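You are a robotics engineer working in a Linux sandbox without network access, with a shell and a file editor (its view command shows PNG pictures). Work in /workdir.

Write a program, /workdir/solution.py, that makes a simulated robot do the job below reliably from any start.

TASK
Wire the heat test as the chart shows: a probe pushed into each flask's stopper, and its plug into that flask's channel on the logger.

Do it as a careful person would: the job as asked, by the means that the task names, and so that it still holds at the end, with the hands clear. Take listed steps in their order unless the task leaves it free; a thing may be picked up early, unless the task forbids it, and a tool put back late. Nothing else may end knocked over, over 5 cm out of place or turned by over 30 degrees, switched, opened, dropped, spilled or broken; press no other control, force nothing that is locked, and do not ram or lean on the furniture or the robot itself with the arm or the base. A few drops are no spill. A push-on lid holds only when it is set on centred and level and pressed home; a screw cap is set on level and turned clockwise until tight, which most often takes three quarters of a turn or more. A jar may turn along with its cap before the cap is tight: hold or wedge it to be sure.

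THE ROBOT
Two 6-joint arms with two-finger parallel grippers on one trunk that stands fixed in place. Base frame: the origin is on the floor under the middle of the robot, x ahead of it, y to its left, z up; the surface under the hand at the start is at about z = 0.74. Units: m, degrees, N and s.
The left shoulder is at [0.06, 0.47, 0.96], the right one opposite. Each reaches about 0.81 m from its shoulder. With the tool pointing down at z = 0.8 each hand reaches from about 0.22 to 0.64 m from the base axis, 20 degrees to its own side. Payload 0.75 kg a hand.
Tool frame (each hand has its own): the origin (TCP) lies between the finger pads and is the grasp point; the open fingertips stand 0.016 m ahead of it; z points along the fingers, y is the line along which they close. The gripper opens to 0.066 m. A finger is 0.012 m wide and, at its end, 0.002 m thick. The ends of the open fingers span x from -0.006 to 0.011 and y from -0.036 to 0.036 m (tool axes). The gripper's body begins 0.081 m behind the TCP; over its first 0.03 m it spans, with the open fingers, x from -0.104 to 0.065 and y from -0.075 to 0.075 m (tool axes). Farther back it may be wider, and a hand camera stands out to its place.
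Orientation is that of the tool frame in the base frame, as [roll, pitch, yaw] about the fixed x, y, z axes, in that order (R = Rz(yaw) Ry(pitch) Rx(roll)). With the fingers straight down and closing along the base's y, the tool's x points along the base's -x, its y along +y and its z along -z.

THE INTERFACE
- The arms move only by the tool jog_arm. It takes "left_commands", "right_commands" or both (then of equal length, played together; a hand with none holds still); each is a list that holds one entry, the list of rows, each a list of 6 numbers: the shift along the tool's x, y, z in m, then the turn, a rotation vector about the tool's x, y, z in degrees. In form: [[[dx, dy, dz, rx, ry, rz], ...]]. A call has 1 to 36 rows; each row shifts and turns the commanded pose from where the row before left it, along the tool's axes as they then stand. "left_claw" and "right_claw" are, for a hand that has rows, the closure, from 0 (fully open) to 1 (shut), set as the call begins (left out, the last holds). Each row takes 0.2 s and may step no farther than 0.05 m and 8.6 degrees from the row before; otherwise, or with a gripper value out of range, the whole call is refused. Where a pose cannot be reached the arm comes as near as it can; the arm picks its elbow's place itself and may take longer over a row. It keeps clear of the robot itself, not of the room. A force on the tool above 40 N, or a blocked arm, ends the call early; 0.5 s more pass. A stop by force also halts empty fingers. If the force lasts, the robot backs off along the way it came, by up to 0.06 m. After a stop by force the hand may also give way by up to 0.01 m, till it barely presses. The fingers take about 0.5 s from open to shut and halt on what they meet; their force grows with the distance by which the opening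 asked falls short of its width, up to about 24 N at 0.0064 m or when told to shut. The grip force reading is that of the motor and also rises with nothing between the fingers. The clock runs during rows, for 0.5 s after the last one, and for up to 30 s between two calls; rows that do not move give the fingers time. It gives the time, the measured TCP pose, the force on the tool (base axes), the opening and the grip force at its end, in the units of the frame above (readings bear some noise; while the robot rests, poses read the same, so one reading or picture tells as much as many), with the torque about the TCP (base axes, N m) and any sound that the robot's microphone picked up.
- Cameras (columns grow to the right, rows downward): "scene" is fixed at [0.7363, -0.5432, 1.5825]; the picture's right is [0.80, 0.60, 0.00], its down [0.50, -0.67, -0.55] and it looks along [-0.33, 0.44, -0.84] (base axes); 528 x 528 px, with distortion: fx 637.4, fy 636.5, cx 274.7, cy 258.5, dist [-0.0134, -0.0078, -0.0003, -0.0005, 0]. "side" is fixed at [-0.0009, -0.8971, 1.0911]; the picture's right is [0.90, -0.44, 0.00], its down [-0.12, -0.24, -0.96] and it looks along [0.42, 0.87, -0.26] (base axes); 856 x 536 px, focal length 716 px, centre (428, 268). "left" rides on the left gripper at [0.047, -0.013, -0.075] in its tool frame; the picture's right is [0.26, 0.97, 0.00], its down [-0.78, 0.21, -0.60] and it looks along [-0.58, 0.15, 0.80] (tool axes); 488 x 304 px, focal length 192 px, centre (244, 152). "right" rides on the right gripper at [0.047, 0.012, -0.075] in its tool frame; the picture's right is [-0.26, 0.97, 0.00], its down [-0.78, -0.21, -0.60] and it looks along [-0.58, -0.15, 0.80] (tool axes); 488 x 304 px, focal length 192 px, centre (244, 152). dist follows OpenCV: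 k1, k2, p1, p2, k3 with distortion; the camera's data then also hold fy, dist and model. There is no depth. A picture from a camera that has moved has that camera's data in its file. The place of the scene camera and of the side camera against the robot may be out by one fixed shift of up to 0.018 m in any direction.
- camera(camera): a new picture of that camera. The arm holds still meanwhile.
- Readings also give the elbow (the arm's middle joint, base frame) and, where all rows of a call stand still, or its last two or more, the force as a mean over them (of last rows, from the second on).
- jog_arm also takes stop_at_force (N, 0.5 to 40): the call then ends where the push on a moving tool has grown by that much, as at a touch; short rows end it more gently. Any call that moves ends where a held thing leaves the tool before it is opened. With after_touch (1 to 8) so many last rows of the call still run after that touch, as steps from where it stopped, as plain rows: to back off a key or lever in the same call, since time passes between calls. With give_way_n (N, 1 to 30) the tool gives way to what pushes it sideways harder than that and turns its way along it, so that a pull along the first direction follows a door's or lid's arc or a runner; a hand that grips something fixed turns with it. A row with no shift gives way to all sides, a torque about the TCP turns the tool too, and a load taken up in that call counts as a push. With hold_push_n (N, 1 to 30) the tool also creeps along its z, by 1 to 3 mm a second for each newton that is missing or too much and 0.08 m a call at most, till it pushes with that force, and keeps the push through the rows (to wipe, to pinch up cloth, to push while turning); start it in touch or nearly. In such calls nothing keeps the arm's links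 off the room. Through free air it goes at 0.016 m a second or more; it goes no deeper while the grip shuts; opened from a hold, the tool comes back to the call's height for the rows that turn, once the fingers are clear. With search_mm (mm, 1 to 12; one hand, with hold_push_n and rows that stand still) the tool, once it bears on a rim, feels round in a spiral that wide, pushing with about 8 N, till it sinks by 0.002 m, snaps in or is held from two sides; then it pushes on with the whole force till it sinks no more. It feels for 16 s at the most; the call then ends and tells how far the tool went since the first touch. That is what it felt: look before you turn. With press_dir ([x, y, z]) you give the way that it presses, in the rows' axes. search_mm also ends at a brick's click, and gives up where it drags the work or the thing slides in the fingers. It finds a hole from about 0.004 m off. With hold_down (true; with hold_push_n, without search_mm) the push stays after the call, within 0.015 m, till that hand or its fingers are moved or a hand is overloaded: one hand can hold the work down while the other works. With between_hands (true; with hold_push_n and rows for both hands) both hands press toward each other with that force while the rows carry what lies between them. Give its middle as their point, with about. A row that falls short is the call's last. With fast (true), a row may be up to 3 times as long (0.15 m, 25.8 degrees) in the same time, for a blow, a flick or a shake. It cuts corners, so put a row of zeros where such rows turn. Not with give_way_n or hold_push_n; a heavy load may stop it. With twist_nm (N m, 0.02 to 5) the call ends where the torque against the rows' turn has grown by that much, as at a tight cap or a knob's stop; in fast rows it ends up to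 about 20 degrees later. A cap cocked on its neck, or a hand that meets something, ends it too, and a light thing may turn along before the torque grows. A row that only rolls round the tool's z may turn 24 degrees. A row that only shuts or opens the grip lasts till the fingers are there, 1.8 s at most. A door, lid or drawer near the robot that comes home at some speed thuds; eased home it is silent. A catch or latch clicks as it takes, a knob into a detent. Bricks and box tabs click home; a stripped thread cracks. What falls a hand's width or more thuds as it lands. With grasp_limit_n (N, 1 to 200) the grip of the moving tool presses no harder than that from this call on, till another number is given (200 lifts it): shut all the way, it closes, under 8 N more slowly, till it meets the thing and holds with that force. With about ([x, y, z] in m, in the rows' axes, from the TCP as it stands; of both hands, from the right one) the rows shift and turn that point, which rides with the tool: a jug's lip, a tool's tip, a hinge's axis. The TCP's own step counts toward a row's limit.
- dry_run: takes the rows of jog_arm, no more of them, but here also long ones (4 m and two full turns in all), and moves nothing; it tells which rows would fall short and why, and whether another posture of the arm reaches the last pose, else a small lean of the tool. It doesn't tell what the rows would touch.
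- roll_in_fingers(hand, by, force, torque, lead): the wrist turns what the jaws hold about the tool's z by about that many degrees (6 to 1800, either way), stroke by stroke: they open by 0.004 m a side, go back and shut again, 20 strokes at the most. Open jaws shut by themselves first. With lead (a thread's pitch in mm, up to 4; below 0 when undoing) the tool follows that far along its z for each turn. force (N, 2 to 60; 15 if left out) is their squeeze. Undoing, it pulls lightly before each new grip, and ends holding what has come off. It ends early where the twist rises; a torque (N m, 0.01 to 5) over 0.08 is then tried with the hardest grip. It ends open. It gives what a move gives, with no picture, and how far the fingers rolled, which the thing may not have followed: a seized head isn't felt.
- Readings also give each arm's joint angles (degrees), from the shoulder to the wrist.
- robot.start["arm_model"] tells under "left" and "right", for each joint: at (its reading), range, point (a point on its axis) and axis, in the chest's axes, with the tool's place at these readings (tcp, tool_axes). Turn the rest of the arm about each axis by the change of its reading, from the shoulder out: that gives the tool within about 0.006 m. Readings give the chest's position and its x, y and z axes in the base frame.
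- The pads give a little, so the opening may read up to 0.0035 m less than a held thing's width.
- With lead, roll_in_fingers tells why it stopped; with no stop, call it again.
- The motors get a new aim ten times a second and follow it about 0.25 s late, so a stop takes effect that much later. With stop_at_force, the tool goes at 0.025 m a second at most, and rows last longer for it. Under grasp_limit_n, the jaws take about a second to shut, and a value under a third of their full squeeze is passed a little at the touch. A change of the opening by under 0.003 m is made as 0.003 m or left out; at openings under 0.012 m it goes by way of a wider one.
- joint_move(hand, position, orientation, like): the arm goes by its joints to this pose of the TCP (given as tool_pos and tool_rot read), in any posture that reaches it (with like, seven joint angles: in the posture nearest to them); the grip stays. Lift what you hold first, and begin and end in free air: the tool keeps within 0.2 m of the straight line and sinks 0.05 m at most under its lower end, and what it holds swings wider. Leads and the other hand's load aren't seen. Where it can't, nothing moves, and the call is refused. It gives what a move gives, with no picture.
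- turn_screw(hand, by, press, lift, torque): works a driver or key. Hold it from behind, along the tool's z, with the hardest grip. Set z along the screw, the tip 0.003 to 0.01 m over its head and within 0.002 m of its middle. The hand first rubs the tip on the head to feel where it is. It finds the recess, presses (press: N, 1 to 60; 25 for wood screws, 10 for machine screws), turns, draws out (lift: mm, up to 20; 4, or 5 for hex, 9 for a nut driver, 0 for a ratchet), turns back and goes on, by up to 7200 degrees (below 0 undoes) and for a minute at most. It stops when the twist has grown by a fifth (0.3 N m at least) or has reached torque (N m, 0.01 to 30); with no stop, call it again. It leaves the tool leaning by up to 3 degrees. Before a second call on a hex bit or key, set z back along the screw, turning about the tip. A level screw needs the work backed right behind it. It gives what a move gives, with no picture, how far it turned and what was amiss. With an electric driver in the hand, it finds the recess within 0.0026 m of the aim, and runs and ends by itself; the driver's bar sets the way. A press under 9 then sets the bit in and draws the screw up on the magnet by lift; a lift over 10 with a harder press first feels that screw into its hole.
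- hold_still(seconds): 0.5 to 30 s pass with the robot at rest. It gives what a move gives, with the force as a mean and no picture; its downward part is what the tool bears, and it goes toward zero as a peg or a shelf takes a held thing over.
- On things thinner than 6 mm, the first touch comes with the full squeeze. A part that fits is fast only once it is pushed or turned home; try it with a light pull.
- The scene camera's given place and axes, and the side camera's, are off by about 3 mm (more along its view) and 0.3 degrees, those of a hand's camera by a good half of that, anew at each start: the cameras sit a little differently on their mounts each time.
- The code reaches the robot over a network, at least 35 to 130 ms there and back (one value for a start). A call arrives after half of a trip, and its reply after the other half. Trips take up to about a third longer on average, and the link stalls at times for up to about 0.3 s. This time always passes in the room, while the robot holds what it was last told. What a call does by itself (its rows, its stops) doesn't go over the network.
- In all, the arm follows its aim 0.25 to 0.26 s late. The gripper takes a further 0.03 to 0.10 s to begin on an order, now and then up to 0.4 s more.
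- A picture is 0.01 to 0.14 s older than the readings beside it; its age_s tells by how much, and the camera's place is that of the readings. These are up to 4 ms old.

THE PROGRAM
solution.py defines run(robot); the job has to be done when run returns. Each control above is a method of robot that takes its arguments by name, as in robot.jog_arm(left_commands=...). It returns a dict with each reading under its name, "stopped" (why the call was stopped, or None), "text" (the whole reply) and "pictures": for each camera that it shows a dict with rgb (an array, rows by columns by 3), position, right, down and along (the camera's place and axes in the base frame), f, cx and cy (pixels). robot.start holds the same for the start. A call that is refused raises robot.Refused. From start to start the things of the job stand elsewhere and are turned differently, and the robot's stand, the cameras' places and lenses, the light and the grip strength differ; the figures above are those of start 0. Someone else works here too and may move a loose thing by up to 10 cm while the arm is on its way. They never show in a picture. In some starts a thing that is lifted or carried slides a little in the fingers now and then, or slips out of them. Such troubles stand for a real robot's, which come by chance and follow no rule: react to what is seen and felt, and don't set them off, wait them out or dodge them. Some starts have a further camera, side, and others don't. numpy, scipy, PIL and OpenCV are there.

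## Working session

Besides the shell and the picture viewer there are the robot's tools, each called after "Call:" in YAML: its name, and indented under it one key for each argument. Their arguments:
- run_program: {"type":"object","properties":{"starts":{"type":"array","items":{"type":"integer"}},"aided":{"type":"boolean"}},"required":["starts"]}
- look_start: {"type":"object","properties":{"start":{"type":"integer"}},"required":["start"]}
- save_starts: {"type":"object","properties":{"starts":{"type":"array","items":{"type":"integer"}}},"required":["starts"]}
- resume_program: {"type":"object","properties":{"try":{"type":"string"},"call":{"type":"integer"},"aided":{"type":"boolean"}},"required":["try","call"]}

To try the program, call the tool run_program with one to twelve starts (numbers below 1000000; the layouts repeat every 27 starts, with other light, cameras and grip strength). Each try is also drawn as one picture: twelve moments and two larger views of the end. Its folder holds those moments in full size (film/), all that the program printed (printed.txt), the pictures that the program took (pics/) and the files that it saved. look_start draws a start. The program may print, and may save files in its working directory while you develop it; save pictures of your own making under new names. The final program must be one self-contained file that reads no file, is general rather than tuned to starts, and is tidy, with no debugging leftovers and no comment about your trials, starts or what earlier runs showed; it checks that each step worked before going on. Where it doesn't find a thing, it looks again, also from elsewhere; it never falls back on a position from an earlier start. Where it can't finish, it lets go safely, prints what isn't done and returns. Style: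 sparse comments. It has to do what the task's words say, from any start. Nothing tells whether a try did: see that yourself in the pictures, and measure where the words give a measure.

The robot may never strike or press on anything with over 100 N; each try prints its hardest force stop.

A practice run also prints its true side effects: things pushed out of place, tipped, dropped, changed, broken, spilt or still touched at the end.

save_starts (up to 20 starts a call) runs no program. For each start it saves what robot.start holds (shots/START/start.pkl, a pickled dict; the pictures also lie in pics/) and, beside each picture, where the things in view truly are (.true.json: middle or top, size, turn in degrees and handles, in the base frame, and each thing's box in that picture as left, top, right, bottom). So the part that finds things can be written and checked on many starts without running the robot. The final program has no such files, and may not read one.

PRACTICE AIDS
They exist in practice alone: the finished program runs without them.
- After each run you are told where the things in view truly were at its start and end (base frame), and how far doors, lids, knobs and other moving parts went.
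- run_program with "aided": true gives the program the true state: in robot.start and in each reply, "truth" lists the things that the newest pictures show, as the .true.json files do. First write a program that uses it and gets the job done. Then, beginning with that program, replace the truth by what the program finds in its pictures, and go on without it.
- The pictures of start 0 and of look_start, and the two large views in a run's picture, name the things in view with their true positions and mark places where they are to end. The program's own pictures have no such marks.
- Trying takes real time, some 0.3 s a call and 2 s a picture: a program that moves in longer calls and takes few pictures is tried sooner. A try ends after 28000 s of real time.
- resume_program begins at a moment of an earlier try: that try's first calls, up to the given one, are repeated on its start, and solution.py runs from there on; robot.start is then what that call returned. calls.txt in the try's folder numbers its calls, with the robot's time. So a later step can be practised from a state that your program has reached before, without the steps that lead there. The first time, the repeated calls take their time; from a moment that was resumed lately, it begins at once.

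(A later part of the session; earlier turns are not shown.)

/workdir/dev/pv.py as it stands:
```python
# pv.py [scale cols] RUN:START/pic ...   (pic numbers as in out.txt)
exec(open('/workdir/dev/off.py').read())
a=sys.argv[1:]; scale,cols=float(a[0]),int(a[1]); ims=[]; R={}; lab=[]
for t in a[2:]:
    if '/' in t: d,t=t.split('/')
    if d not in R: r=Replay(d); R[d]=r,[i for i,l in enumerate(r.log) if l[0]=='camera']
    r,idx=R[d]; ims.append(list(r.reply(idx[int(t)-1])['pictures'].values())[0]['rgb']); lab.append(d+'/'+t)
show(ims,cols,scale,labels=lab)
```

Call:
run_program:
  starts: [261,273,289,290,291,292,293,294,295,296,297,298]

```text
start 261: the program ran to its end; ended at 1073 s after 880 calls; force stops 0; side effects: none; picture: runs/057_start261/film.png
truly, at the start (base frame, m): probe lead middle [0.209, 0.091, 0.743]; temperature probe middle [0.211, 0.435, 0.747], turned -1.0 degrees; logger plug middle [0.202, -0.232, 0.747], turned 179.0 degrees; probe lead middle [0.295, -0.045, 0.743]; temperature probe middle [0.266, 0.285, 0.747], turned 5.0 degrees; logger plug middle [0.318, -0.355, 0.747], turned -175.0 degrees; probe lead middle [0.431, -0.037, 0.742]; temperature probe middle [0.427, 0.307, 0.747], turned 1.0 degrees; logger plug middle [0.433, -0.36, 0.747], turned -179.0 degrees; probe lead middle [0.345, 0.052, 0.743]; temperature probe middle [0.342, 0.384, 0.747], turned 0.0 degrees; logger plug middle [0.343, -0.259, 0.747], turned -180.0 degrees; probe lead middle [0.387, 0.032, 0.743]; temperature probe middle [0.38, 0.376, 0.747], turned 1.0 degrees; logger plug middle [0.387, -0.291, 0.747], turned -179.0 degrees; test flask middle [0.495, 0.152, 0.839], turned -90.0 degrees
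truly, at the end (base frame, m): probe lead middle [0.453, 0.023, 0.875]; temperature probe middle [0.495, 0.218, 0.931], turned 36.0 degrees; logger plug middle [0.456, -0.209, 0.804], turned 158.0 degrees; probe lead middle [0.453, 0.021, 0.864]; temperature probe middle [0.495, 0.086, 0.932], turned 21.0 degrees; logger plug middle [0.448, -0.134, 0.804], turned 168.0 degrees; probe lead middle [0.481, 0.164, 0.844]; temperature probe middle [0.495, 0.284, 0.931], turned 24.0 degrees; logger plug middle [0.436, -0.021, 0.804], turned 169.0 degrees; probe lead middle [0.468, 0.143, 0.901]; temperature probe middle [0.495, 0.35, 0.932], turned 35.0 degrees; logger plug middle [0.444, -0.096, 0.804], turned -142.0 degrees; probe lead middle [0.458, 0.097, 0.844]; temperature probe middle [0.495, 0.152, 0.931], turned -1.0 degrees; logger plug middle [0.44, -0.058, 0.804], turned -148.0 degrees; test flask middle [0.495, 0.35, 0.839], turned -90.0 degrees
[c880 p156] All leads are wired as the chart shows.

start 273: the program ran to its end; ended at 1004 s after 851 calls; force stops 0; side effects: none; picture: runs/057_start273/film.png
truly, at the start (base frame, m): probe lead middle [0.263, 0.106, 0.743]; temperature probe middle [0.261, 0.45, 0.747], turned 0.0 degrees; logger plug middle [0.259, -0.217, 0.747], turned 180.0 degrees; probe lead middle [0.405, 0.017, 0.743]; temperature probe middle [0.468, 0.343, 0.747], turned -11.0 degrees; logger plug middle [0.345, -0.288, 0.747], turned 169.0 degrees; probe lead middle [0.342, 0.17, 0.743]; temperature probe middle [0.327, 0.514, 0.747], turned 2.0 degrees; logger plug middle [0.354, -0.153, 0.747], turned -178.0 degrees; probe lead middle [0.39, 0.131, 0.743]; temperature probe middle [0.377, 0.463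, 0.747], turned 2.0 degrees; logger plug middle [0.399, -0.18, 0.747], turned -178.0 degrees; probe lead middle [0.44, 0.125, 0.743]; temperature probe middle [0.43, 0.468, 0.747], turned 1.0 degrees; logger plug middle [0.443, -0.198, 0.747], turned -179.0 degrees; temperature logger middle [0.538, -0.025, 0.765], turned -87.0 degrees
truly, at the end (base frame, m): probe lead middle [0.517, 0.111, 0.895]; temperature probe middle [0.545, 0.318, 0.931], turned 29.0 degrees; logger plug middle [0.509, -0.122, 0.804], turned 158.0 degrees; probe lead middle [0.524, 0.237, 0.898]; temperature probe middle [0.545, 0.45, 0.931], turned 46.0 degrees; logger plug middle [0.504, -0.008, 0.804], turned -174.0 degrees; probe lead middle [0.507, 0.124, 0.853]; temperature probe middle [0.545, 0.186, 0.931], turned 14.0 degrees; logger plug middle [0.506, -0.046, 0.804], turned 169.0 degrees; probe lead middle [0.521, 0.186, 0.847]; temperature probe middle [0.545, 0.252, 0.931], turned 18.0 degrees; logger plug middle [0.502, 0.03, 0.804], turned 178.0 degrees; probe lead middle [0.524, 0.264, 0.837]; temperature probe middle [0.545, 0.384, 0.931], turned 36.0 degrees; logger plug middle [0.5, 0.068, 0.804], turned -172.0 degrees; test flask middle [0.545, 0.45, 0.839], turned -90.0 degrees
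[c851 p144] All leads are wired as the chart shows.

start 289: the program ran to its end; ended at 1003 s after 821 calls; force stops 0; side effects: none; picture: runs/057_start289/film.png
truly, at the start (base frame, m): probe lead middle [0.227, 0.009, 0.743]; temperature probe middle [0.227, 0.353, 0.747], turned 0.0 degrees; logger plug middle [0.222, -0.314, 0.747], turned 180.0 degrees; probe lead middle [0.269, 0.042, 0.743]; temperature probe middle [0.267, 0.374, 0.747], turned 0.0 degrees; logger plug middle [0.267, -0.269, 0.747], turned 180.0 degrees; probe lead middle [0.311, 0.017, 0.743]; temperature probe middle [0.311, 0.361, 0.747], turned 0.0 degrees; logger plug middle [0.309, -0.306, 0.747], turned 180.0 degrees; probe lead middle [0.349, 0.042, 0.743]; temperature probe middle [0.347, 0.374, 0.747], turned 0.0 degrees; logger plug middle [0.347, -0.269, 0.747], turned 180.0 degrees; probe lead middle [0.388, -0.04, 0.743]; temperature probe middle [0.416, 0.303, 0.747], turned -5.0 degrees; logger plug middle [0.356, -0.362, 0.747], turned 175.0 degrees; temperature logger middle [0.5, -0.126, 0.765], turned -82.0 degrees
truly, at the end (base frame, m): probe lead middle [0.467, 0.011, 0.881]; temperature probe middle [0.495, 0.218, 0.931], turned 39.0 degrees; logger plug middle [0.481, -0.224, 0.804], turned 154.0 degrees; probe lead middle [0.469, 0.019, 0.872]; temperature probe middle [0.495, 0.086, 0.931], turned 20.0 degrees; logger plug middle [0.47, -0.149, 0.804], turned 164.0 degrees; probe lead middle [0.468, 0.134, 0.885]; temperature probe middle [0.495, 0.35, 0.931], turned 27.0 degrees; logger plug middle [0.465, -0.112, 0.804], turned 165.0 degrees; probe lead middle [0.471, 0.087, 0.852]; temperature probe middle [0.495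, 0.152, 0.931], turned 18.0 degrees; logger plug middle [0.459, -0.074, 0.804], turned 169.0 degrees; probe lead middle [0.477, 0.158, 0.836]; temperature probe middle [0.495, 0.284, 0.931], turned 17.0 degrees; logger plug middle [0.454, -0.037, 0.804], turned 160.0 degrees; test flask middle [0.495, 0.35, 0.839], turned -90.0 degrees
[c656 p124] Trying again with the plug for socket 6: a plug is not where it was.
[c821 p147] All leads are wired as the chart shows.

start 290: the program ran to its end; ended at 1100 s after 910 calls; force stops 0; side effects: none; picture: runs/057_start290/film.png
truly, at the start (base frame, m): probe lead middle [0.311, -0.024, 0.743]; temperature probe middle [0.304, 0.32, 0.747], turned 1.0 degrees; logger plug middle [0.312, -0.347, 0.747], turned -179.0 degrees; probe lead middle [0.364, -0.131, 0.743]; temperature probe middle [0.36, 0.201, 0.747], turned 0.0 degrees; logger plug middle [0.364, -0.442, 0.747], turned -180.0 degrees; probe lead middle [0.395, -0.019, 0.743]; temperature probe middle [0.375, 0.324, 0.747], turned 3.0 degrees; logger plug middle [0.41, -0.342, 0.747], turned -177.0 degrees; probe lead middle [0.516, -0.186, 0.743]; temperature probe middle [0.532, 0.146, 0.747], turned -3.0 degrees; logger plug middle [0.497, -0.496, 0.747], turned 177.0 degrees; probe lead middle [0.499, -0.076, 0.743]; temperature probe middle [0.506, 0.268, 0.747], turned -2.0 degrees; logger plug middle [0.486, -0.399, 0.747], turned 178.0 degrees; test flask middle [0.595, 0.052, 0.839], turned -90.0 degrees
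truly, at the end (base frame, m): probe lead middle [0.574, -0.097, 0.881]; temperature probe middle [0.595, 0.118, 0.931], turned 21.0 degrees; logger plug middle [0.579, -0.336, 0.804], turned 134.0 degrees; probe lead middle [0.57, -0.091, 0.855]; temperature probe middle [0.595, -0.015, 0.931], turned -9.0 degrees; logger plug middle [0.579, -0.26, 0.804], turned -142.0 degrees; probe lead middle [0.571, 0.031, 0.89]; temperature probe middle [0.595, 0.25, 0.931], turned 16.0 degrees; logger plug middle [0.578, -0.222, 0.804], turned -140.0 degrees; probe lead middle [0.585, 0.029, 0.86]; temperature probe middle [0.595, 0.184, 0.931], turned 3.0 degrees; logger plug middle [0.578, -0.146, 0.804], turned 156.0 degrees; probe lead middle [0.571, -0.013, 0.855]; temperature probe middle [0.595, 0.052, 0.931], turned -7.0 degrees; logger plug middle [0.578, -0.184, 0.804], turned 159.0 degrees; flask cup middle [0.44, 0.485, 0.76], turned -90.0 degrees
[c910 p143] All leads are wired as the chart shows.

start 291: the program ran to its end; ended at 1084 s after 905 calls; force stops 0; side effects: none; picture: runs/057_start291/film.png
truly, at the start (base frame, m): probe lead middle [0.222, -0.001, 0.743]; temperature probe middle [0.225, 0.343, 0.747], turned -1.0 degrees; logger plug middle [0.214, -0.324, 0.747], turned 179.0 degrees; probe lead middle [0.266, 0.007, 0.743]; temperature probe middle [0.271, 0.339, 0.747], turned -1.0 degrees; logger plug middle [0.258, -0.304, 0.747], turned 179.0 degrees; probe lead middle [0.308, -0.008, 0.743]; temperature probe middle [0.307, 0.336, 0.747], turned 0.0 degrees; logger plug middle [0.307, -0.331, 0.747], turned 180.0 degrees; probe lead middle [0.35, 0.002, 0.743]; temperature probe middle [0.344,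 0.334, 0.747], turned 1.0 degrees; logger plug middle [0.352, -0.309, 0.747], turned -179.0 degrees; probe lead middle [0.391, -0.008, 0.743]; temperature probe middle [0.387, 0.336, 0.747], turned 0.0 degrees; logger plug middle [0.387, -0.331, 0.747], turned 180.0 degrees; test flask middle [0.495, 0.036, 0.839], turned -90.0 degrees
truly, at the end (base frame, m): probe lead middle [0.461, -0.044, 0.881]; temperature probe middle [0.495, 0.168, 0.931], turned 22.0 degrees; logger plug middle [0.464, -0.283, 0.804], turned 159.0 degrees; probe lead middle [0.465, -0.045, 0.862]; temperature probe middle [0.495, 0.036, 0.931], turned 20.0 degrees; logger plug middle [0.457, -0.208, 0.804], turned 168.0 degrees; probe lead middle [0.469, 0.08, 0.886]; temperature probe middle [0.495, 0.3, 0.931], turned 29.0 degrees; logger plug middle [0.454, -0.17, 0.804], turned 168.0 degrees; probe lead middle [0.472, 0.048, 0.872]; temperature probe middle [0.495, 0.102, 0.934], turned 24.0 degrees; logger plug middle [0.45, -0.132, 0.804], turned 169.0 degrees; probe lead middle [0.475, 0.106, 0.84]; temperature probe middle [0.496, 0.234, 0.931], turned 22.0 degrees; logger plug middle [0.447, -0.094, 0.804], turned 159.0 degrees; flask cup middle [0.34, 0.535, 0.76], turned -90.0 degrees
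[c905 p139] All leads are wired as the chart shows.

start 292: the program ran to its end; ended at 1725 s after 1301 calls; force stops 0; side effects: none; picture: runs/057_start292/film.png
truly, at the start (base frame, m): probe lead middle [0.238, -0.071, 0.743]; temperature probe middle [0.219, 0.272, 0.747], turned 3.0 degrees; logger plug middle [0.252, -0.394, 0.747], turned -177.0 degrees; probe lead middle [0.262, 0.05, 0.743]; temperature probe middle [0.267, 0.382, 0.747], turned -1.0 degrees; logger plug middle [0.255, -0.261, 0.747], turned 179.0 degrees; probe lead middle [0.384, -0.074, 0.743]; temperature probe middle [0.42, 0.267, 0.747], turned -3.0 degrees; logger plug middle [0.349, -0.395, 0.747], turned 174.0 degrees; probe lead middle [0.332, 0.063, 0.743]; temperature probe middle [0.323, 0.395, 0.747], turned 1.0 degrees; logger plug middle [0.336, -0.248, 0.747], turned -179.0 degrees; probe lead middle [0.401, 0.091, 0.743]; temperature probe middle [0.418, 0.435, 0.747], turned -3.0 degrees; logger plug middle [0.385, -0.231, 0.747], turned 177.0 degrees; test flask middle [0.495, 0.152, 0.839], turned -90.0 degrees
truly, at the end (base frame, m): probe lead middle [0.462, 0.011, 0.869]; temperature probe middle [0.495, 0.218, 0.931], turned -22.0 degrees; logger plug middle [0.456, -0.226, 0.804], turned -159.0 degrees; probe lead middle [0.458, 0.004, 0.846]; temperature probe middle [0.495, 0.086, 0.931], turned 0.0 degrees; logger plug middle [0.457, -0.15, 0.81], turned -156.0 degrees; probe lead middle [0.488, 0.111, 0.893]; temperature probe middle [0.495, 0.35, 0.931], turned -10.0 degrees; logger plug middle [0.458, -0.112, 0.804], turned 169.0 degrees; probe lead middle [0.48, 0.077, 0.848]; temperature probe middle [0.495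, 0.152, 0.931], turned -19.0 degrees; logger plug middle [0.458, -0.074, 0.804], turned -149.0 degrees; probe lead middle [0.471, 0.161, 0.835]; temperature probe middle [0.495, 0.284, 0.931], turned -18.0 degrees; logger plug middle [0.459, -0.036, 0.804], turned -155.0 degrees; test flask middle [0.495, 0.35, 0.839], turned -90.0 degrees
[c91 p36] Trying again with the plug for socket 1: the left arm was stopped (stopped in row 3 (left hand): the held thing left the
[c91 p36] Going on although a probe has slipped out.
[c140 p47] Trying again with the plug for socket 1: the fingers did not close on a probe alone.
[c353 p82] Trying again with the plug for socket 2: the fingers did not close on a probe alone.
[c415 p96] Trying again with the plug for socket 2: the fingers did not close on a probe alone.
[c610 p132] Trying again with the plug for socket 3: the fingers did not close on a probe alone.
[c660 p145] Trying again with the plug for socket 3: a probe is not where it was.
[c893 p185] Trying again with the plug for socket

start 293: the program ran to its end; ended at 1078 s after 849 calls; force stops 0; side effects: none; picture: runs/057_start293/film.png
truly, at the start (base frame, m): probe lead middle [0.225, 0.187, 0.743]; temperature probe middle [0.228, 0.531, 0.747], turned -1.0 degrees; logger plug middle [0.217, -0.136, 0.747], turned 179.0 degrees; probe lead middle [0.269, 0.142, 0.743]; temperature probe middle [0.267, 0.474, 0.747], turned 0.0 degrees; logger plug middle [0.267, -0.169, 0.747], turned 180.0 degrees; probe lead middle [0.31, 0.124, 0.743]; temperature probe middle [0.309, 0.468, 0.747], turned 0.0 degrees; logger plug middle [0.309, -0.199, 0.747], turned 180.0 degrees; probe lead middle [0.349, 0.142, 0.743]; temperature probe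 middle [0.347, 0.474, 0.747], turned 0.0 degrees; logger plug middle [0.347, -0.169, 0.747], turned 180.0 degrees; probe lead middle [0.429, 0.083, 0.743]; temperature probe middle [0.443, 0.427, 0.747], turned -180.0 degrees; logger plug middle [0.406, -0.239, 0.748], turned -177.0 degrees; test flask middle [0.495, 0.318, 0.839], turned -90.0 degrees
truly, at the end (base frame, m): probe lead middle [0.464, 0.117, 0.891]; temperature probe middle [0.495, 0.318, 0.931], turned 29.0 degrees; logger plug middle [0.442, -0.111, 0.804], turned 175.0 degrees; probe lead middle [0.461, 0.122, 0.861]; temperature probe middle [0.495, 0.186, 0.931], turned 21.0 degrees; logger plug middle [0.447, -0.036, 0.804], turned 169.0 degrees; probe lead middle [0.471, 0.242, 0.899]; temperature probe middle [0.495, 0.45, 0.931], turned 45.0 degrees; logger plug middle [0.45, 0.002, 0.804], turned 173.0 degrees; probe lead middle [0.483, 0.206, 0.854]; temperature probe middle [0.495, 0.252, 0.931], turned 26.0 degrees; logger plug middle [0.452, 0.04, 0.804], turned -177.0 degrees; probe lead middle [0.478, 0.268, 0.845]; temperature probe middle [0.495, 0.384, 0.931], turned 131.0 degrees; logger plug middle [0.455, 0.078, 0.804], turned 64.0 degrees; test flask middle [0.495, 0.384, 0.839], turned -90.0 degrees
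[c849 p152] All leads are wired as the chart shows.

start 294: the program ran to its end; ended at 1061 s after 898 calls; force stops 0; side effects: none; picture: runs/057_start294/film.png
truly, at the start (base frame, m): probe lead middle [0.225, -0.049, 0.743]; temperature probe middle [0.23, 0.295, 0.747], turned -1.0 degrees; logger plug middle [0.216, -0.372, 0.747], turned 179.0 degrees; probe lead middle [0.267, -0.003, 0.743]; temperature probe middle [0.269, 0.329, 0.747], turned -1.0 degrees; logger plug middle [0.263, -0.314, 0.747], turned 179.0 degrees; probe lead middle [0.305, -0.016, 0.743]; temperature probe middle [0.307, 0.328, 0.747], turned -1.0 degrees; logger plug middle [0.3, -0.339, 0.747], turned 179.0 degrees; probe lead middle [0.349, -0.008, 0.743]; temperature probe middle [0.347, 0.324, 0.747], turned 0.0 degrees; logger plug middle [0.347, -0.319, 0.747], turned 180.0 degrees; probe lead middle [0.42, 0.055, 0.743]; temperature probe middle [0.435, 0.399, 0.747], turned -3.0 degrees; logger plug middle [0.4, -0.267, 0.747], turned 177.0 degrees; test flask middle [0.495, 0.102, 0.839], turned -90.0 degrees
truly, at the end (base frame, m): probe lead middle [0.477, -0.043, 0.878]; temperature probe middle [0.495, 0.168, 0.931], turned 23.0 degrees; logger plug middle [0.481, -0.284, 0.804], turned 154.0 degrees; probe lead middle [0.481, -0.044, 0.86]; temperature probe middle [0.495, 0.036, 0.931], turned 21.0 degrees; logger plug middle [0.484, -0.208, 0.804], turned 165.0 degrees; probe lead middle [0.477, 0.078, 0.884]; temperature probe middle [0.495, 0.3, 0.931], turned 25.0 degrees; logger plug middle [0.485, -0.17, 0.804], turned 159.0 degrees; probe lead middle [0.48, 0.023, 0.851]; temperature probe middle [0.495, 0.102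, 0.931], turned 15.0 degrees; logger plug middle [0.486, -0.132, 0.804], turned 166.0 degrees; probe lead middle [0.483, 0.109, 0.847]; temperature probe middle [0.495, 0.234, 0.931], turned 67.0 degrees; logger plug middle [0.488, -0.094, 0.804], turned 162.0 degrees; flask cup middle [0.34, 0.535, 0.76], turned -90.0 degrees
[c898 p144] All leads are wired as the chart shows.

start 295: the program ran to its end; ended at 1027 s after 835 calls; force stops 0; side effects: none; picture: runs/057_start295/film.png
truly, at the start (base frame, m): probe lead middle [0.265, 0.126, 0.743]; temperature probe middle [0.267, 0.47, 0.747], turned -1.0 degrees; logger plug middle [0.259, -0.197, 0.747], turned 179.0 degrees; probe lead middle [0.286, 0.029, 0.743]; temperature probe middle [0.309, 0.36, 0.747], turned -4.0 degrees; logger plug middle [0.262, -0.281, 0.747], turned 176.0 degrees; probe lead middle [0.348, 0.09, 0.743]; temperature probe middle [0.35, 0.435, 0.747], turned -1.0 degrees; logger plug middle [0.343, -0.232, 0.747], turned 179.0 degrees; probe lead middle [0.443, 0.168, 0.743]; temperature probe middle [0.491, 0.496, 0.747], turned -8.0 degrees; logger plug middle [0.395, -0.14, 0.747], turned 171.0 degrees; probe lead middle [0.457, 0.017, 0.743]; temperature probe middle [0.482, 0.36, 0.747], turned -6.0 degrees; logger plug middle [0.427, -0.305, 0.747], turned 175.0 degrees; temperature logger middle [0.523, -0.057, 0.765], turned -93.0 degrees
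truly, at the end (base frame, m): probe lead middle [0.502, 0.075, 0.877]; temperature probe middle [0.545, 0.268, 0.931], turned 24.0 degrees; logger plug middle [0.486, -0.151, 0.804], turned 152.0 degrees; probe lead middle [0.503, 0.083, 0.862]; temperature probe middle [0.545, 0.136, 0.931], turned 18.0 degrees; logger plug middle [0.489, -0.075, 0.804], turned 165.0 degrees; probe lead middle [0.511, 0.2, 0.877]; temperature probe middle [0.546, 0.4, 0.931], turned 39.0 degrees; logger plug middle [0.491, -0.037, 0.804], turned 165.0 degrees; probe lead middle [0.526, 0.16, 0.848]; temperature probe middle [0.545, 0.202, 0.931], turned 3.0 degrees; logger plug middle [0.492, 0.001, 0.804], turned -169.0 degrees; probe lead middle [0.521, 0.221, 0.842]; temperature probe middle [0.546, 0.334, 0.931], turned 37.0 degrees; logger plug middle [0.494, 0.039, 0.804], turned 178.0 degrees; test flask middle [0.546, 0.4, 0.839], turned -91.0 degrees
[c835 p144] All leads are wired as the chart shows.

start 296: the program ran to its end; ended at 1025 s after 871 calls; force stops 0; side effects: none; picture: runs/057_start296/film.png
truly, at the start (base frame, m): probe lead middle [0.269, -0.001, 0.743]; temperature probe middle [0.258, 0.343, 0.747], turned 1.0 degrees; logger plug middle [0.275, -0.324, 0.747], turned -179.0 degrees; probe lead middle [0.32, -0.009, 0.743]; temperature probe middle [0.321, 0.323, 0.747], turned 0.0 degrees; logger plug middle [0.316, -0.32, 0.747], turned 180.0 degrees; probe lead middle [0.364, 0.007, 0.743]; temperature probe middle [0.357, 0.349, 0.747], turned 0.0 degrees; logger plug middle [0.362, -0.313, 0.747], turned -180.0 degrees; probe lead middle [0.357, -0.105, 0.743]; temperature probe middle [0.386, 0.225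, 0.747], turned -4.0 degrees; logger plug middle [0.327, -0.414, 0.747], turned 174.0 degrees; probe lead middle [0.434, -0.12, 0.743]; temperature probe middle [0.434, 0.224, 0.747], turned -1.0 degrees; logger plug middle [0.427, -0.443, 0.747], turned 179.0 degrees; test flask middle [0.545, 0.102, 0.839], turned -90.0 degrees
truly, at the end (base frame, m): probe lead middle [0.524, -0.029, 0.878]; temperature probe middle [0.545, 0.168, 0.931], turned 22.0 degrees; logger plug middle [0.531, -0.255, 0.804], turned 143.0 degrees; probe lead middle [0.533, -0.009, 0.889]; temperature probe middle [0.545, 0.037, 0.931], turned 10.0 degrees; logger plug middle [0.527, -0.179, 0.804], turned 154.0 degrees; probe lead middle [0.517, 0.053, 0.847]; temperature probe middle [0.545, 0.102, 0.931], turned 8.0 degrees; logger plug middle [0.522, -0.104, 0.804], turned 161.0 degrees; probe lead middle [0.526, 0.091, 0.902]; temperature probe middle [0.545, 0.3, 0.931], turned 31.0 degrees; logger plug middle [0.525, -0.142, 0.804], turned 154.0 degrees; probe lead middle [0.531, 0.121, 0.838]; temperature probe middle [0.545, 0.234, 0.931], turned 23.0 degrees; logger plug middle [0.52, -0.066, 0.804], turned 160.0 degrees; flask cup middle [0.39, 0.535, 0.76], turned -90.0 degrees
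[c871 p145] All leads are wired as the chart shows.

start 297: the program ran to its end; ended at 938 s after 792 calls; force stops 0; side effects: none; picture: runs/057_start297/film.png
truly, at the start (base frame, m): probe lead middle [0.274, -0.087, 0.743]; temperature probe middle [0.261, 0.257, 0.747], turned 2.0 degrees; logger plug middle [0.28, -0.41, 0.747], turned -178.0 degrees; probe lead middle [0.319, -0.058, 0.743]; temperature probe middle [0.317, 0.274, 0.747], turned 0.0 degrees; logger plug middle [0.317, -0.369, 0.747], turned 180.0 degrees; probe lead middle [0.358, -0.058, 0.743]; temperature probe middle [0.357, 0.286, 0.747], turned 0.0 degrees; logger plug middle [0.357, -0.381, 0.747], turned 180.0 degrees; probe lead middle [0.399, -0.058, 0.743]; temperature probe middle [0.397, 0.274, 0.747], turned 0.0 degrees; logger plug middle [0.397, -0.369, 0.747], turned 180.0 degrees; probe lead middle [0.431, -0.156, 0.743]; temperature probe middle [0.46, 0.187, 0.747], turned -6.0 degrees; logger plug middle [0.396, -0.477, 0.747], turned 174.0 degrees; test flask middle [0.545, 0.052, 0.839], turned -90.0 degrees
truly, at the end (base frame, m): probe lead middle [0.509, -0.067, 0.872]; temperature probe middle [0.545, 0.118, 0.931], turned 23.0 degrees; logger plug middle [0.502, -0.29, 0.804], turned 149.0 degrees; probe lead middle [0.511, -0.059, 0.859]; temperature probe middle [0.545, -0.015, 0.931], turned 1.0 degrees; logger plug middle [0.506, -0.215, 0.804], turned 160.0 degrees; probe lead middle [0.519, 0.055, 0.875]; temperature probe middle [0.545, 0.25, 0.931], turned 22.0 degrees; logger plug middle [0.508, -0.177, 0.804], turned 158.0 degrees; probe lead middle [0.528, 0.018, 0.859]; temperature probe middle [0.545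, 0.052, 0.931], turned 14.0 degrees; logger plug middle [0.51, -0.139, 0.804], turned 165.0 degrees; probe lead middle [0.535, 0.078, 0.841]; temperature probe middle [0.545, 0.184, 0.931], turned 14.0 degrees; logger plug middle [0.512, -0.101, 0.804], turned 159.0 degrees; flask cup middle [0.39, 0.485, 0.76], turned -90.0 degrees
[c792 p134] All leads are wired as the chart shows.

start 298: the program ran to its end; ended at 1070 s after 894 calls; force stops 0; side effects: none; picture: runs/057_start298/film.png
truly, at the start (base frame, m): probe lead middle [0.282, 0.016, 0.743]; temperature probe middle [0.278, 0.36, 0.747], turned 0.0 degrees; logger plug middle [0.281, -0.307, 0.747], turned -180.0 degrees; probe lead middle [0.319, 0.042, 0.743]; temperature probe middle [0.317, 0.374, 0.747], turned 0.0 degrees; logger plug middle [0.317, -0.269, 0.747], turned 180.0 degrees; probe lead middle [0.357, 0.042, 0.743]; temperature probe middle [0.357, 0.386, 0.747], turned 0.0 degrees; logger plug middle [0.357, -0.281, 0.747], turned 180.0 degrees; probe lead middle [0.359, -0.084, 0.743]; temperature probe middle [0.387, 0.246, 0.747], turned -5.0 degrees; logger plug middle [0.33, -0.393, 0.747], turned 173.0 degrees; probe lead middle [0.462, 0.087, 0.743]; temperature probe middle [0.485, 0.431, 0.747], turned -4.0 degrees; logger plug middle [0.435, -0.234, 0.747], turned 176.0 degrees; test flask middle [0.545, 0.152, 0.839], turned -90.0 degrees
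truly, at the end (base frame, m): probe lead middle [0.51, 0.008, 0.882]; temperature probe middle [0.545, 0.218, 0.931], turned 16.0 degrees; logger plug middle [0.503, -0.229, 0.804], turned 150.0 degrees; probe lead middle [0.508, 0.013, 0.858]; temperature probe middle [0.545, 0.086, 0.931], turned 21.0 degrees; logger plug middle [0.501, -0.153, 0.804], turned 165.0 degrees; probe lead middle [0.521, 0.133, 0.892]; temperature probe middle [0.545, 0.35, 0.931], turned 14.0 degrees; logger plug middle [0.499, -0.115, 0.804], turned -171.0 degrees; probe lead middle [0.519, 0.076, 0.85]; temperature probe middle [0.545, 0.152, 0.931], turned -136.0 degrees; logger plug middle [0.498, -0.077, 0.804], turned -61.0 degrees; probe lead middle [0.523, 0.158, 0.839]; temperature probe middle [0.545, 0.284, 0.931], turned 33.0 degrees; logger plug middle [0.497, -0.039, 0.804], turned -179.0 degrees; test flask middle [0.545, 0.35, 0.839], turned -90.0 degrees
[c894 p151] All leads are wired as the chart shows.
```

```bash
cd /workdir; grep -n "Trying\|Going on\|Not done\|All leads\|seat " runs/057_start292/out.txt | cut -c1-150; echo; grep -n "seat " runs/057_start291/out.txt; grep -h "seat " runs/05[4-7]_start*/out.txt | awk '{print $4, int($5+0.5)}' | sort | uniq -c
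```

```text
32:[c91 p36] Trying again with the plug for socket 1: the left arm was stopped (stopped in row 3 (left hand): the held thing left the tool; the comman
33:[c91 p36] Going on although a probe has slipped out.
58:[c140 p47] Trying again with the plug for socket 1: the fingers did not close on a probe alone.
118:[c260 p65] seat True -0.3
149:[c311 p71] seat True 0.3
175:[c353 p82] Trying again with the plug for socket 2: the fingers did not close on a probe alone.
203:[c415 p96] Trying again with the plug for socket 2: the fingers did not close on a probe alone.
257:[c510 p111] seat True -0.3
288:[c560 p117] seat True 0.5
317:[c610 p132] Trying again with the plug for socket 3: the fingers did not close on a probe alone.
341:[c660 p145] Trying again with the plug for socket 3: a probe is not where it was.
407:[c778 p164] seat True 0.0
447:[c853 p173] seat True 0.3
474:[c893 p185] Trying again with the plug for socket 4: the fingers did not close on a probe alone.
530:[c988 p200] seat False 5.5
539:[c1009 p201] seat False 5.5
549:[c1028 p202] seat False 5.5
559:[c1047 p203] seat False 5.5
589:[c1105 p209] seat True 0.5
665:[c1236 p237] seat True 0.5
699:[c1299 p243] seat True 1.5
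700:[c1301 p243] Not done: the plug for socket 4.

64:[c149 p41] seat True 1.5
98:[c202 p47] seat True 1.0
154:[c294 p63] seat True 1.5
197:[c377 p69] seat True 4.5
205:[c396 p70] seat True 4.0
215:[c417 p71] seat True 3.5
270:[c502 p86] seat True 1.3
305:[c555 p93] seat True 0.5
360:[c640 p109] seat True 1.3
395:[c708 p115] seat True 0.5
459:[c828 p133] seat True 1.3
496:[c903 p139] seat True 0.5
      1 False 0
      1 False 2
      2 False 3
      2 False 4
      6 False 5
      9 False 6
      8 False 7
      4 False 8
      1 False 9
    155 True 0
    271 True 1
     44 True 2
      2 True 4
      2 True 5
```

```bash
cd /workdir; sed -n 500,560p runs/057_start292/out.txt | cut -c1-150; echo; sed -n 165,216p runs/057_start291/out.txt | cut -c1-150
```

```text
[c939 p195]   carry plug [ 0.36 -0.21  0.86] 0.56 [ 0.   2.1 -2.5]
[c940 p195]   carry probe [0.29 0.33 0.81] 0.54 [-1.3  1.2 -3.7]
[c941 p195]   carry probe [0.31 0.32 0.85] 0.54 [-0.5  0.  -2.7]
[c942 p195]   carry probe [0.33 0.33 0.9 ] 0.54 [-0.2 -0.3 -3.7]
[c943 p195]   carry plug [ 0.4  -0.17  0.89] 0.51 [-0.6  1.5 -3.1]
[c944 p195]   carry probe [0.34 0.34 0.95] 0.52 [ 0.1 -0.3 -3. ]
[c945 p195]   carry probe [0.34 0.35 1.  ] 0.53 [-0.3 -0.4 -3.4]
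[c946 p195]   carry plug [ 0.43 -0.14  0.95] 0.5 [ 0.   1.8 -3.4]
[c953 p198] pin 0.0 0.6 3.0
[c953 p198] marks [[-29.75, 2.25], [2.0, 2.25], [14.75, -0.25]] 15.1
[c953 p198] hold [ 0.2  0.6 -0.3] [ 3.9 -1.2] 3.2 1.5 True
[c953 p198] tip moved 1.6 True True
[c953 p198] logger 0.52 [-10.   0.] 0
[c953 p198] logger 0.54 [-4.  0.] 0
[c953 p198] logger 0.3 [-16.   0.] 0
[c953 p198] spots [[-4.0, 0.6], [-4.3, -0.8], [-4.6, 0.1]]
[c960 p198] tap [2.2 0.5 1.1] [-3.3 -4.6  8.8]
[c963 p199] mouth [0.  1.7 1.1] shift 0.3
[c972 p199] tap [ 0.1  0.2 -3. ] [-1.8 -1.1  4.8]
[c972 p199]   aim [-1.3 -0.   0. ] at [-1.2  0.2 -3. ]
[c973 p199]   push [ 0.2  0.1 -4.2] [-0.5 -1.   8.5] 5 [ 0.  -0.1 -0.1] False
[c974 p199]   push [ 0.4  0.2 -4.2] [ 0.4 -0.9  9.2] 7 [-0.  -0.2 -0. ] False
[c975 p199]   push [ 0.3  0.2 -4.7] [-0.4 -1.8 10.4] 10 [-0.  -0.1 -0. ] False
[c976 p199]   push [ 0.8  0.9 -4.9] [ 1.1 -0.6 13.7] 13 [-0.2 -0.1  0.1] False
[c977 p199]   push [ 0.1  1.  -6.4] [ 0.4 -0.8 15.2] 14 [-0.3 -0.2  0.2] False
[c978 p199]   push [-0.4  0.5 -7.8] [-4.4 -4.5 20.6] 15 [-0.  -0.   0.1] False
[c979 p199]   push [-0.2  0.1 -7.8] [-4.8 -2.7 20.8] 18 [ 0.1 -0.1  0.1] False
[c980 p199]   push [-0.2  0.2 -7.9] [-2.9 -3.7 18.3] 21 [-0.1 -0.  -0. ] False
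[c981 p199]   push [ -2.9   0.8 -11.6] [ 0.3  2.2 23.6] 20 [-0.2  0.4  0.1] False
[c982 p199]   push [ -1.7   0.6 -13.5] [-5.4 -3.5 23.4] 20 [-0.5 -0.5  0.2] False
[c988 p200] seat False 5.5
[c996 p200]   push [ 1.1  0.6 -8. ] [-4.1 -1.9 12.4] 6 [-0.1 -0.4  0.3] False
[c997 p200]   push [ 1.1  0.8 -8. ] [-3.3 -4.4 12.7] 9 [-0.3 -0.4  0.4] False
[c998 p200]   push [ 1.2  0.9 -8. ] [-5.  -5.3 16.7] 12 [-0.3 -0.3  0.2] False
[c999 p200]   push [ 1.3  1.1 -7.8] [-2.  -1.6 20.2] 16 [-0.4 -0.3  0.2] False
[c1000 p200]   push [ 1.3  0.9 -7.8] [-3.1 -0.6 20.2] 19 [-0.3 -0.3  0.1] False
[c1001 p200]   push [ 1.4  1.4 -7.8] [-0.8 -2.4 26. ] 22 [-0.3 -0.3  0.2] False
[c1002 p200]   push [ 1.4  1.3 -7.6] [-1.6  1.6 26.5] 25 [-0.3 -0.4  0.2] False
[c1003 p200]   push [ 1.4  1.3 -8. ] [-6.7 -6.4 28. ] 27 [-0.4 -0.1  0.1] False
[c1009 p201] seat False 5.5
[c1014 p201]   push [ 0.9  0.2 -9.7] [-6.1 -3.8 11.3] 6 [-0.5 -0.2  0.3] False
[c1015 p201]   push [ 1.   0.5 -9.9] [-4.9 -4.7 14.7] 9 [-0.7 -0.2  0.5] False
[c1016 p201]   push [ 1.1  0.6 -9.9] [-3.2 -3.3 17.6] 12 [-0.6 -0.3  0.5] False
[c1017 p201]   push [ 1.2  0.8 -9.8] [-0.8 -0.3 18.4] 15 [-0.6 -0.2  0.4] False
[c1018 p201]   push [ 1.1  0.8 -9.9] [-1.7 -2.4 17.9] 18 [-0.6 -0.2  0.4] False
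[c1019 p201]   push [ 0.9  1.4 -9.9] [-0.2 -3.1 23.7] 21 [-0.6 -0.1  0.4] False
[c1020 p201]   push [ 1.   1.4 -9.8] [ 1.6  0.4 24.2] 24 [-0.6 -0.1  0.4] False
[c1021 p201]   push [  1.    1.1 -10.4] [-4.6 -3.8 24.9] 26 [-0.4  0.   0.4] False
[c1022 p201]   push [  0.4   1.5 -10.8] [ 2.5 -0.1 27.5] 29 [-0.4  0.2  0.2] False
[c1028 p202] seat False 5.5
[c1033 p202]   push [ 1.5  0.1 -8.7] [-7.  -6.9 13. ] 6 [-0.6 -0.2  0.5] False
[c1034 p202]   push [ 1.5  0.5 -8.7] [-4.2 -3.5 13.2] 9 [-1.1 -0.2  0.9] False
[c1035 p202]   push [ 1.5  0.5 -8.6] [-3.7 -3.6 15.6] 12 [-0.9 -0.2  0.7] False
[c1036 p202]   push [ 1.6  0.6 -8.5] [-5.1 -3.1 19.8] 15 [-0.8 -0.2  0.7] False
[c1037 p202]   push [ 1.6  0.7 -8.5] [-4.2 -4.5 21.4] 18 [-0.8 -0.2  0.6] False
[c1038 p202]   push [ 1.4  1.4 -8.5] [-3.3 -4.4 26.2] 21 [-0.7 -0.1  0.5] False
[c1039 p202]   push [ 1.5  1.6 -8.4] [ 0.3  0.8 24.8] 24 [-0.8 -0.2  0.3] False
[c1040 p202]   push [ 1.6  1.  -9.1] [-5.9 -5.  26.7] 26 [-0.7 -0.1  0.5] False
[c1041 p202]   push [ 1.2  1.9 -9.8] [ 2.7 -0.7 30. ] 28 [-0.5  0.2  0.2] False
[c1047 p203] seat False 5.5
[c1059 p204] pin -0.2 0.0 2.95

[c316 p68] mouth [ 1.7  0.2 -0.9] shift 0.0
[c316 p68] pin 0.0 0.0 2.17
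[c316 p68] marks [[-36.25, 0.5], [2.0, 0.5], [45.0, -0.5]] 0.8
[c316 p68] touch [6.1 0.2] 0.8 0.64
[c325 p68] tap [ 1.6  0.3 -0.1] [ 1.4 -1.7  6.2]
[c325 p68]   aim [-1.5  1.   0. ] at [ 0.1  1.3 -0.1]
[c338 p68] tap [ 1.8 -1.5  0.2] [ 0.9 -2.7  7.1]
[c338 p68]   aim [-2.2  0.7  0. ] at [-0.5 -0.7  0.2]
[c349 p68] tap [ 0.1 -0.  -8.7] [0.  1.  0.7]
[c349 p68]   aim [-2.2  1.5  0. ] at [-2.1  1.5 -8.7]
[c350 p68]   push [ -0.6   0.3 -13.4] [ 2.2 -4.1  0.7] 0 [ 0.   0.3 -0.1] False
[c351 p68]   push [ -0.2  -1.2 -15.8] [ 0.9 -1.3  2.7] 0 [-0.5 -0.3 -0. ] False
[c352 p68]   push [  0.2  -0.5 -17.5] [-1.9  2.  -0.4] 1 [-0.2 -0.2  0.3] False
[c353 p68]   push [  0.5  -1.2 -17.8] [-0.3 -1.1  4.2] 4 [-0.3 -0.2  0. ] False
[c354 p68]   push [  0.1  -1.  -17.9] [-1.9  3.5  3. ] 7 [-0.4  0.   0.2] False
[c355 p68]   push [ -2.3   1.5 -25.1] [-0.3  0.5  3.3] 1 [0.2 0.5 0.3] False
[c356 p68]   push [  0.5  -0.3 -26.2] [ 1.  -2.6  6.2] 3 [-0.  -0.6 -0.5] False
[c357 p68]   push [  0.1  -0.2 -26.1] [-3.2  3.6  2.1] 6 [-0.5  0.1  0.2] False
[c358 p68]   push [  0.2  -0.1 -26.9] [-1.8  2.2  3. ] 8 [-0.4  0.2  0.2] False
[c359 p68]   push [  0.3   0.2 -28.5] [ 2.1 -2.3  7.5] 9 [-0.1 -0.1  0.1] False
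[c360 p68]   push [ -1.6   1.5 -36.4] [ 1.6 -1.1  5.7] 3 [0.  0.6 0.3] False
[c361 p68]   push [  0.1  -0.3 -38.5] [ 1.  -2.   4.7] 3 [-0.2 -0.1 -0.3] False
[c362 p68]   push [  0.4  -0.5 -38.6] [-3.5  4.3  4.7] 6 [-0.  -0.3 -0. ] False
[c363 p68]   push [  0.1  -0.1 -39.7] [-1.7  3.4  4.4] 8 [-0.1 -0.1  0.1] False
[c364 p68]   push [ -0.1  -0.2 -44.6] [-0.3  0.4  3.5] 5 [-0.2  0.6  0. ] False
[c365 p68]   push [  1.2  -0.7 -46.4] [0.6 0.  8.1] 6 [-0.1 -0.2 -0.1] False
[c366 p68]   push [  1.1  -0.7 -47.6] [-0.2  1.   9.9] 7 [-0.1 -0.3 -0.2] False
[c367 p68]   push [  1.2  -0.8 -47.5] [-1.   3.2  8.4] 10 [-0.1 -0.3 -0.2] False
[c368 p68]   push [  1.2  -0.9 -46.6] [-0.6  2.4 11.1] 14 [-0.3 -0.   0.4] False
[c369 p68]   push [  1.2  -1.3 -46.8] [ 3.6 -2.5 13.1] 17 [-0.4  0.1  0.1] False
[c370 p68]   push [  1.3   0.1 -48.1] [ 1.8 -3.3 16.7] 19 [ 0.  -0.   0.1] True
[c371 p68]   push [  1.8  -1.5 -48. ] [ 2.6 -2.6 24.4] 22 [-0.3 -0.2 -0.2] False
[c377 p69] seat True 4.5
[c384 p69]   push [  0.6  -0.9 -46.2] [-0.3 -0.2  6.9] 5 [ 0.2 -0.5 -0.3] False
[c385 p69]   push [  0.2  -0.6 -47. ] [-1.9  3.5  5.8] 7 [-0.1 -0.   0.2] False
[c386 p69]   push [  0.8  -1.1 -47.4] [-2.2  1.2 11.8] 10 [-0.  -0.2 -0.1] False
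[c387 p69]   push [  0.8  -1.  -47.4] [-1.5 -0.2 14.8] 13 [-0.1 -0.2 -0.1] False
[c388 p69]   push [  0.7  -0.7 -47.4] [-1.3  3.  14.3] 16 [-0.1 -0.2  0.3] False
[c389 p69]   push [  0.5  -0.3 -48.3] [ 3.1 -3.3 17.4] 18 [-0.1 -0.   0.1] False
[c390 p69]   push [  0.8  -1.4 -49.9] [-0.5  2.8 20.8] 19 [-0.4 -0.1  0.2] False
[c396 p70] seat True 4.0
[c403 p70]   push [  0.9  -0.4 -45.8] [-2.3  4.   8.1] 6 [ 0.3 -0.3 -0.2] False
[c404 p70]   push [  0.3  -0.2 -46.6] [-0.4  1.7  7.6] 8 [ 0. -0. -0.] False
[c405 p70]   push [  1.   -0.4 -46.8] [-0.3 -1.9 12. ] 10 [-0.1 -0.1 -0.1] False
[c406 p70]   push [  0.8  -0.5 -46.7] [-1.8  2.6 11.8] 14 [-0.1  0.2 -0.1] False
[c407 p70]   push [  1.   -0.4 -46.7] [ 0.6 -0.8 16.4] 17 [ 0.1 -0.  -0.1] False
[c408 p70]   push [  0.8   0.1 -47.1] [ 2.8 -2.5 17.4] 19 [ 0.1 -0.   0.1] False
[c409 p70]   push [  1.1  -0.9 -47.5] [-0.6  0.3 16.8] 22 [-0.3  0.1  0.1] False
[c410 p70]   push [  1.1   0.7 -48.7] [ 1.  -5.2 22.6] 23 [ 0.5 -0.2 -0.1] False
[c411 p70]   push [  0.3  -0.6 -50. ] [ 4.4 -2.1 24.1] 25 [-0.5  0.3  0.4] False
[c417 p71] seat True 3.5
[c417 p71] tilts plug [43, 46, 40]
```

```bash
cd /workdir; python3 dev/pv.py 1 3 57:292/198 199 200 201 203 57:291/68 69 70 71
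```

```text
(no output)
```

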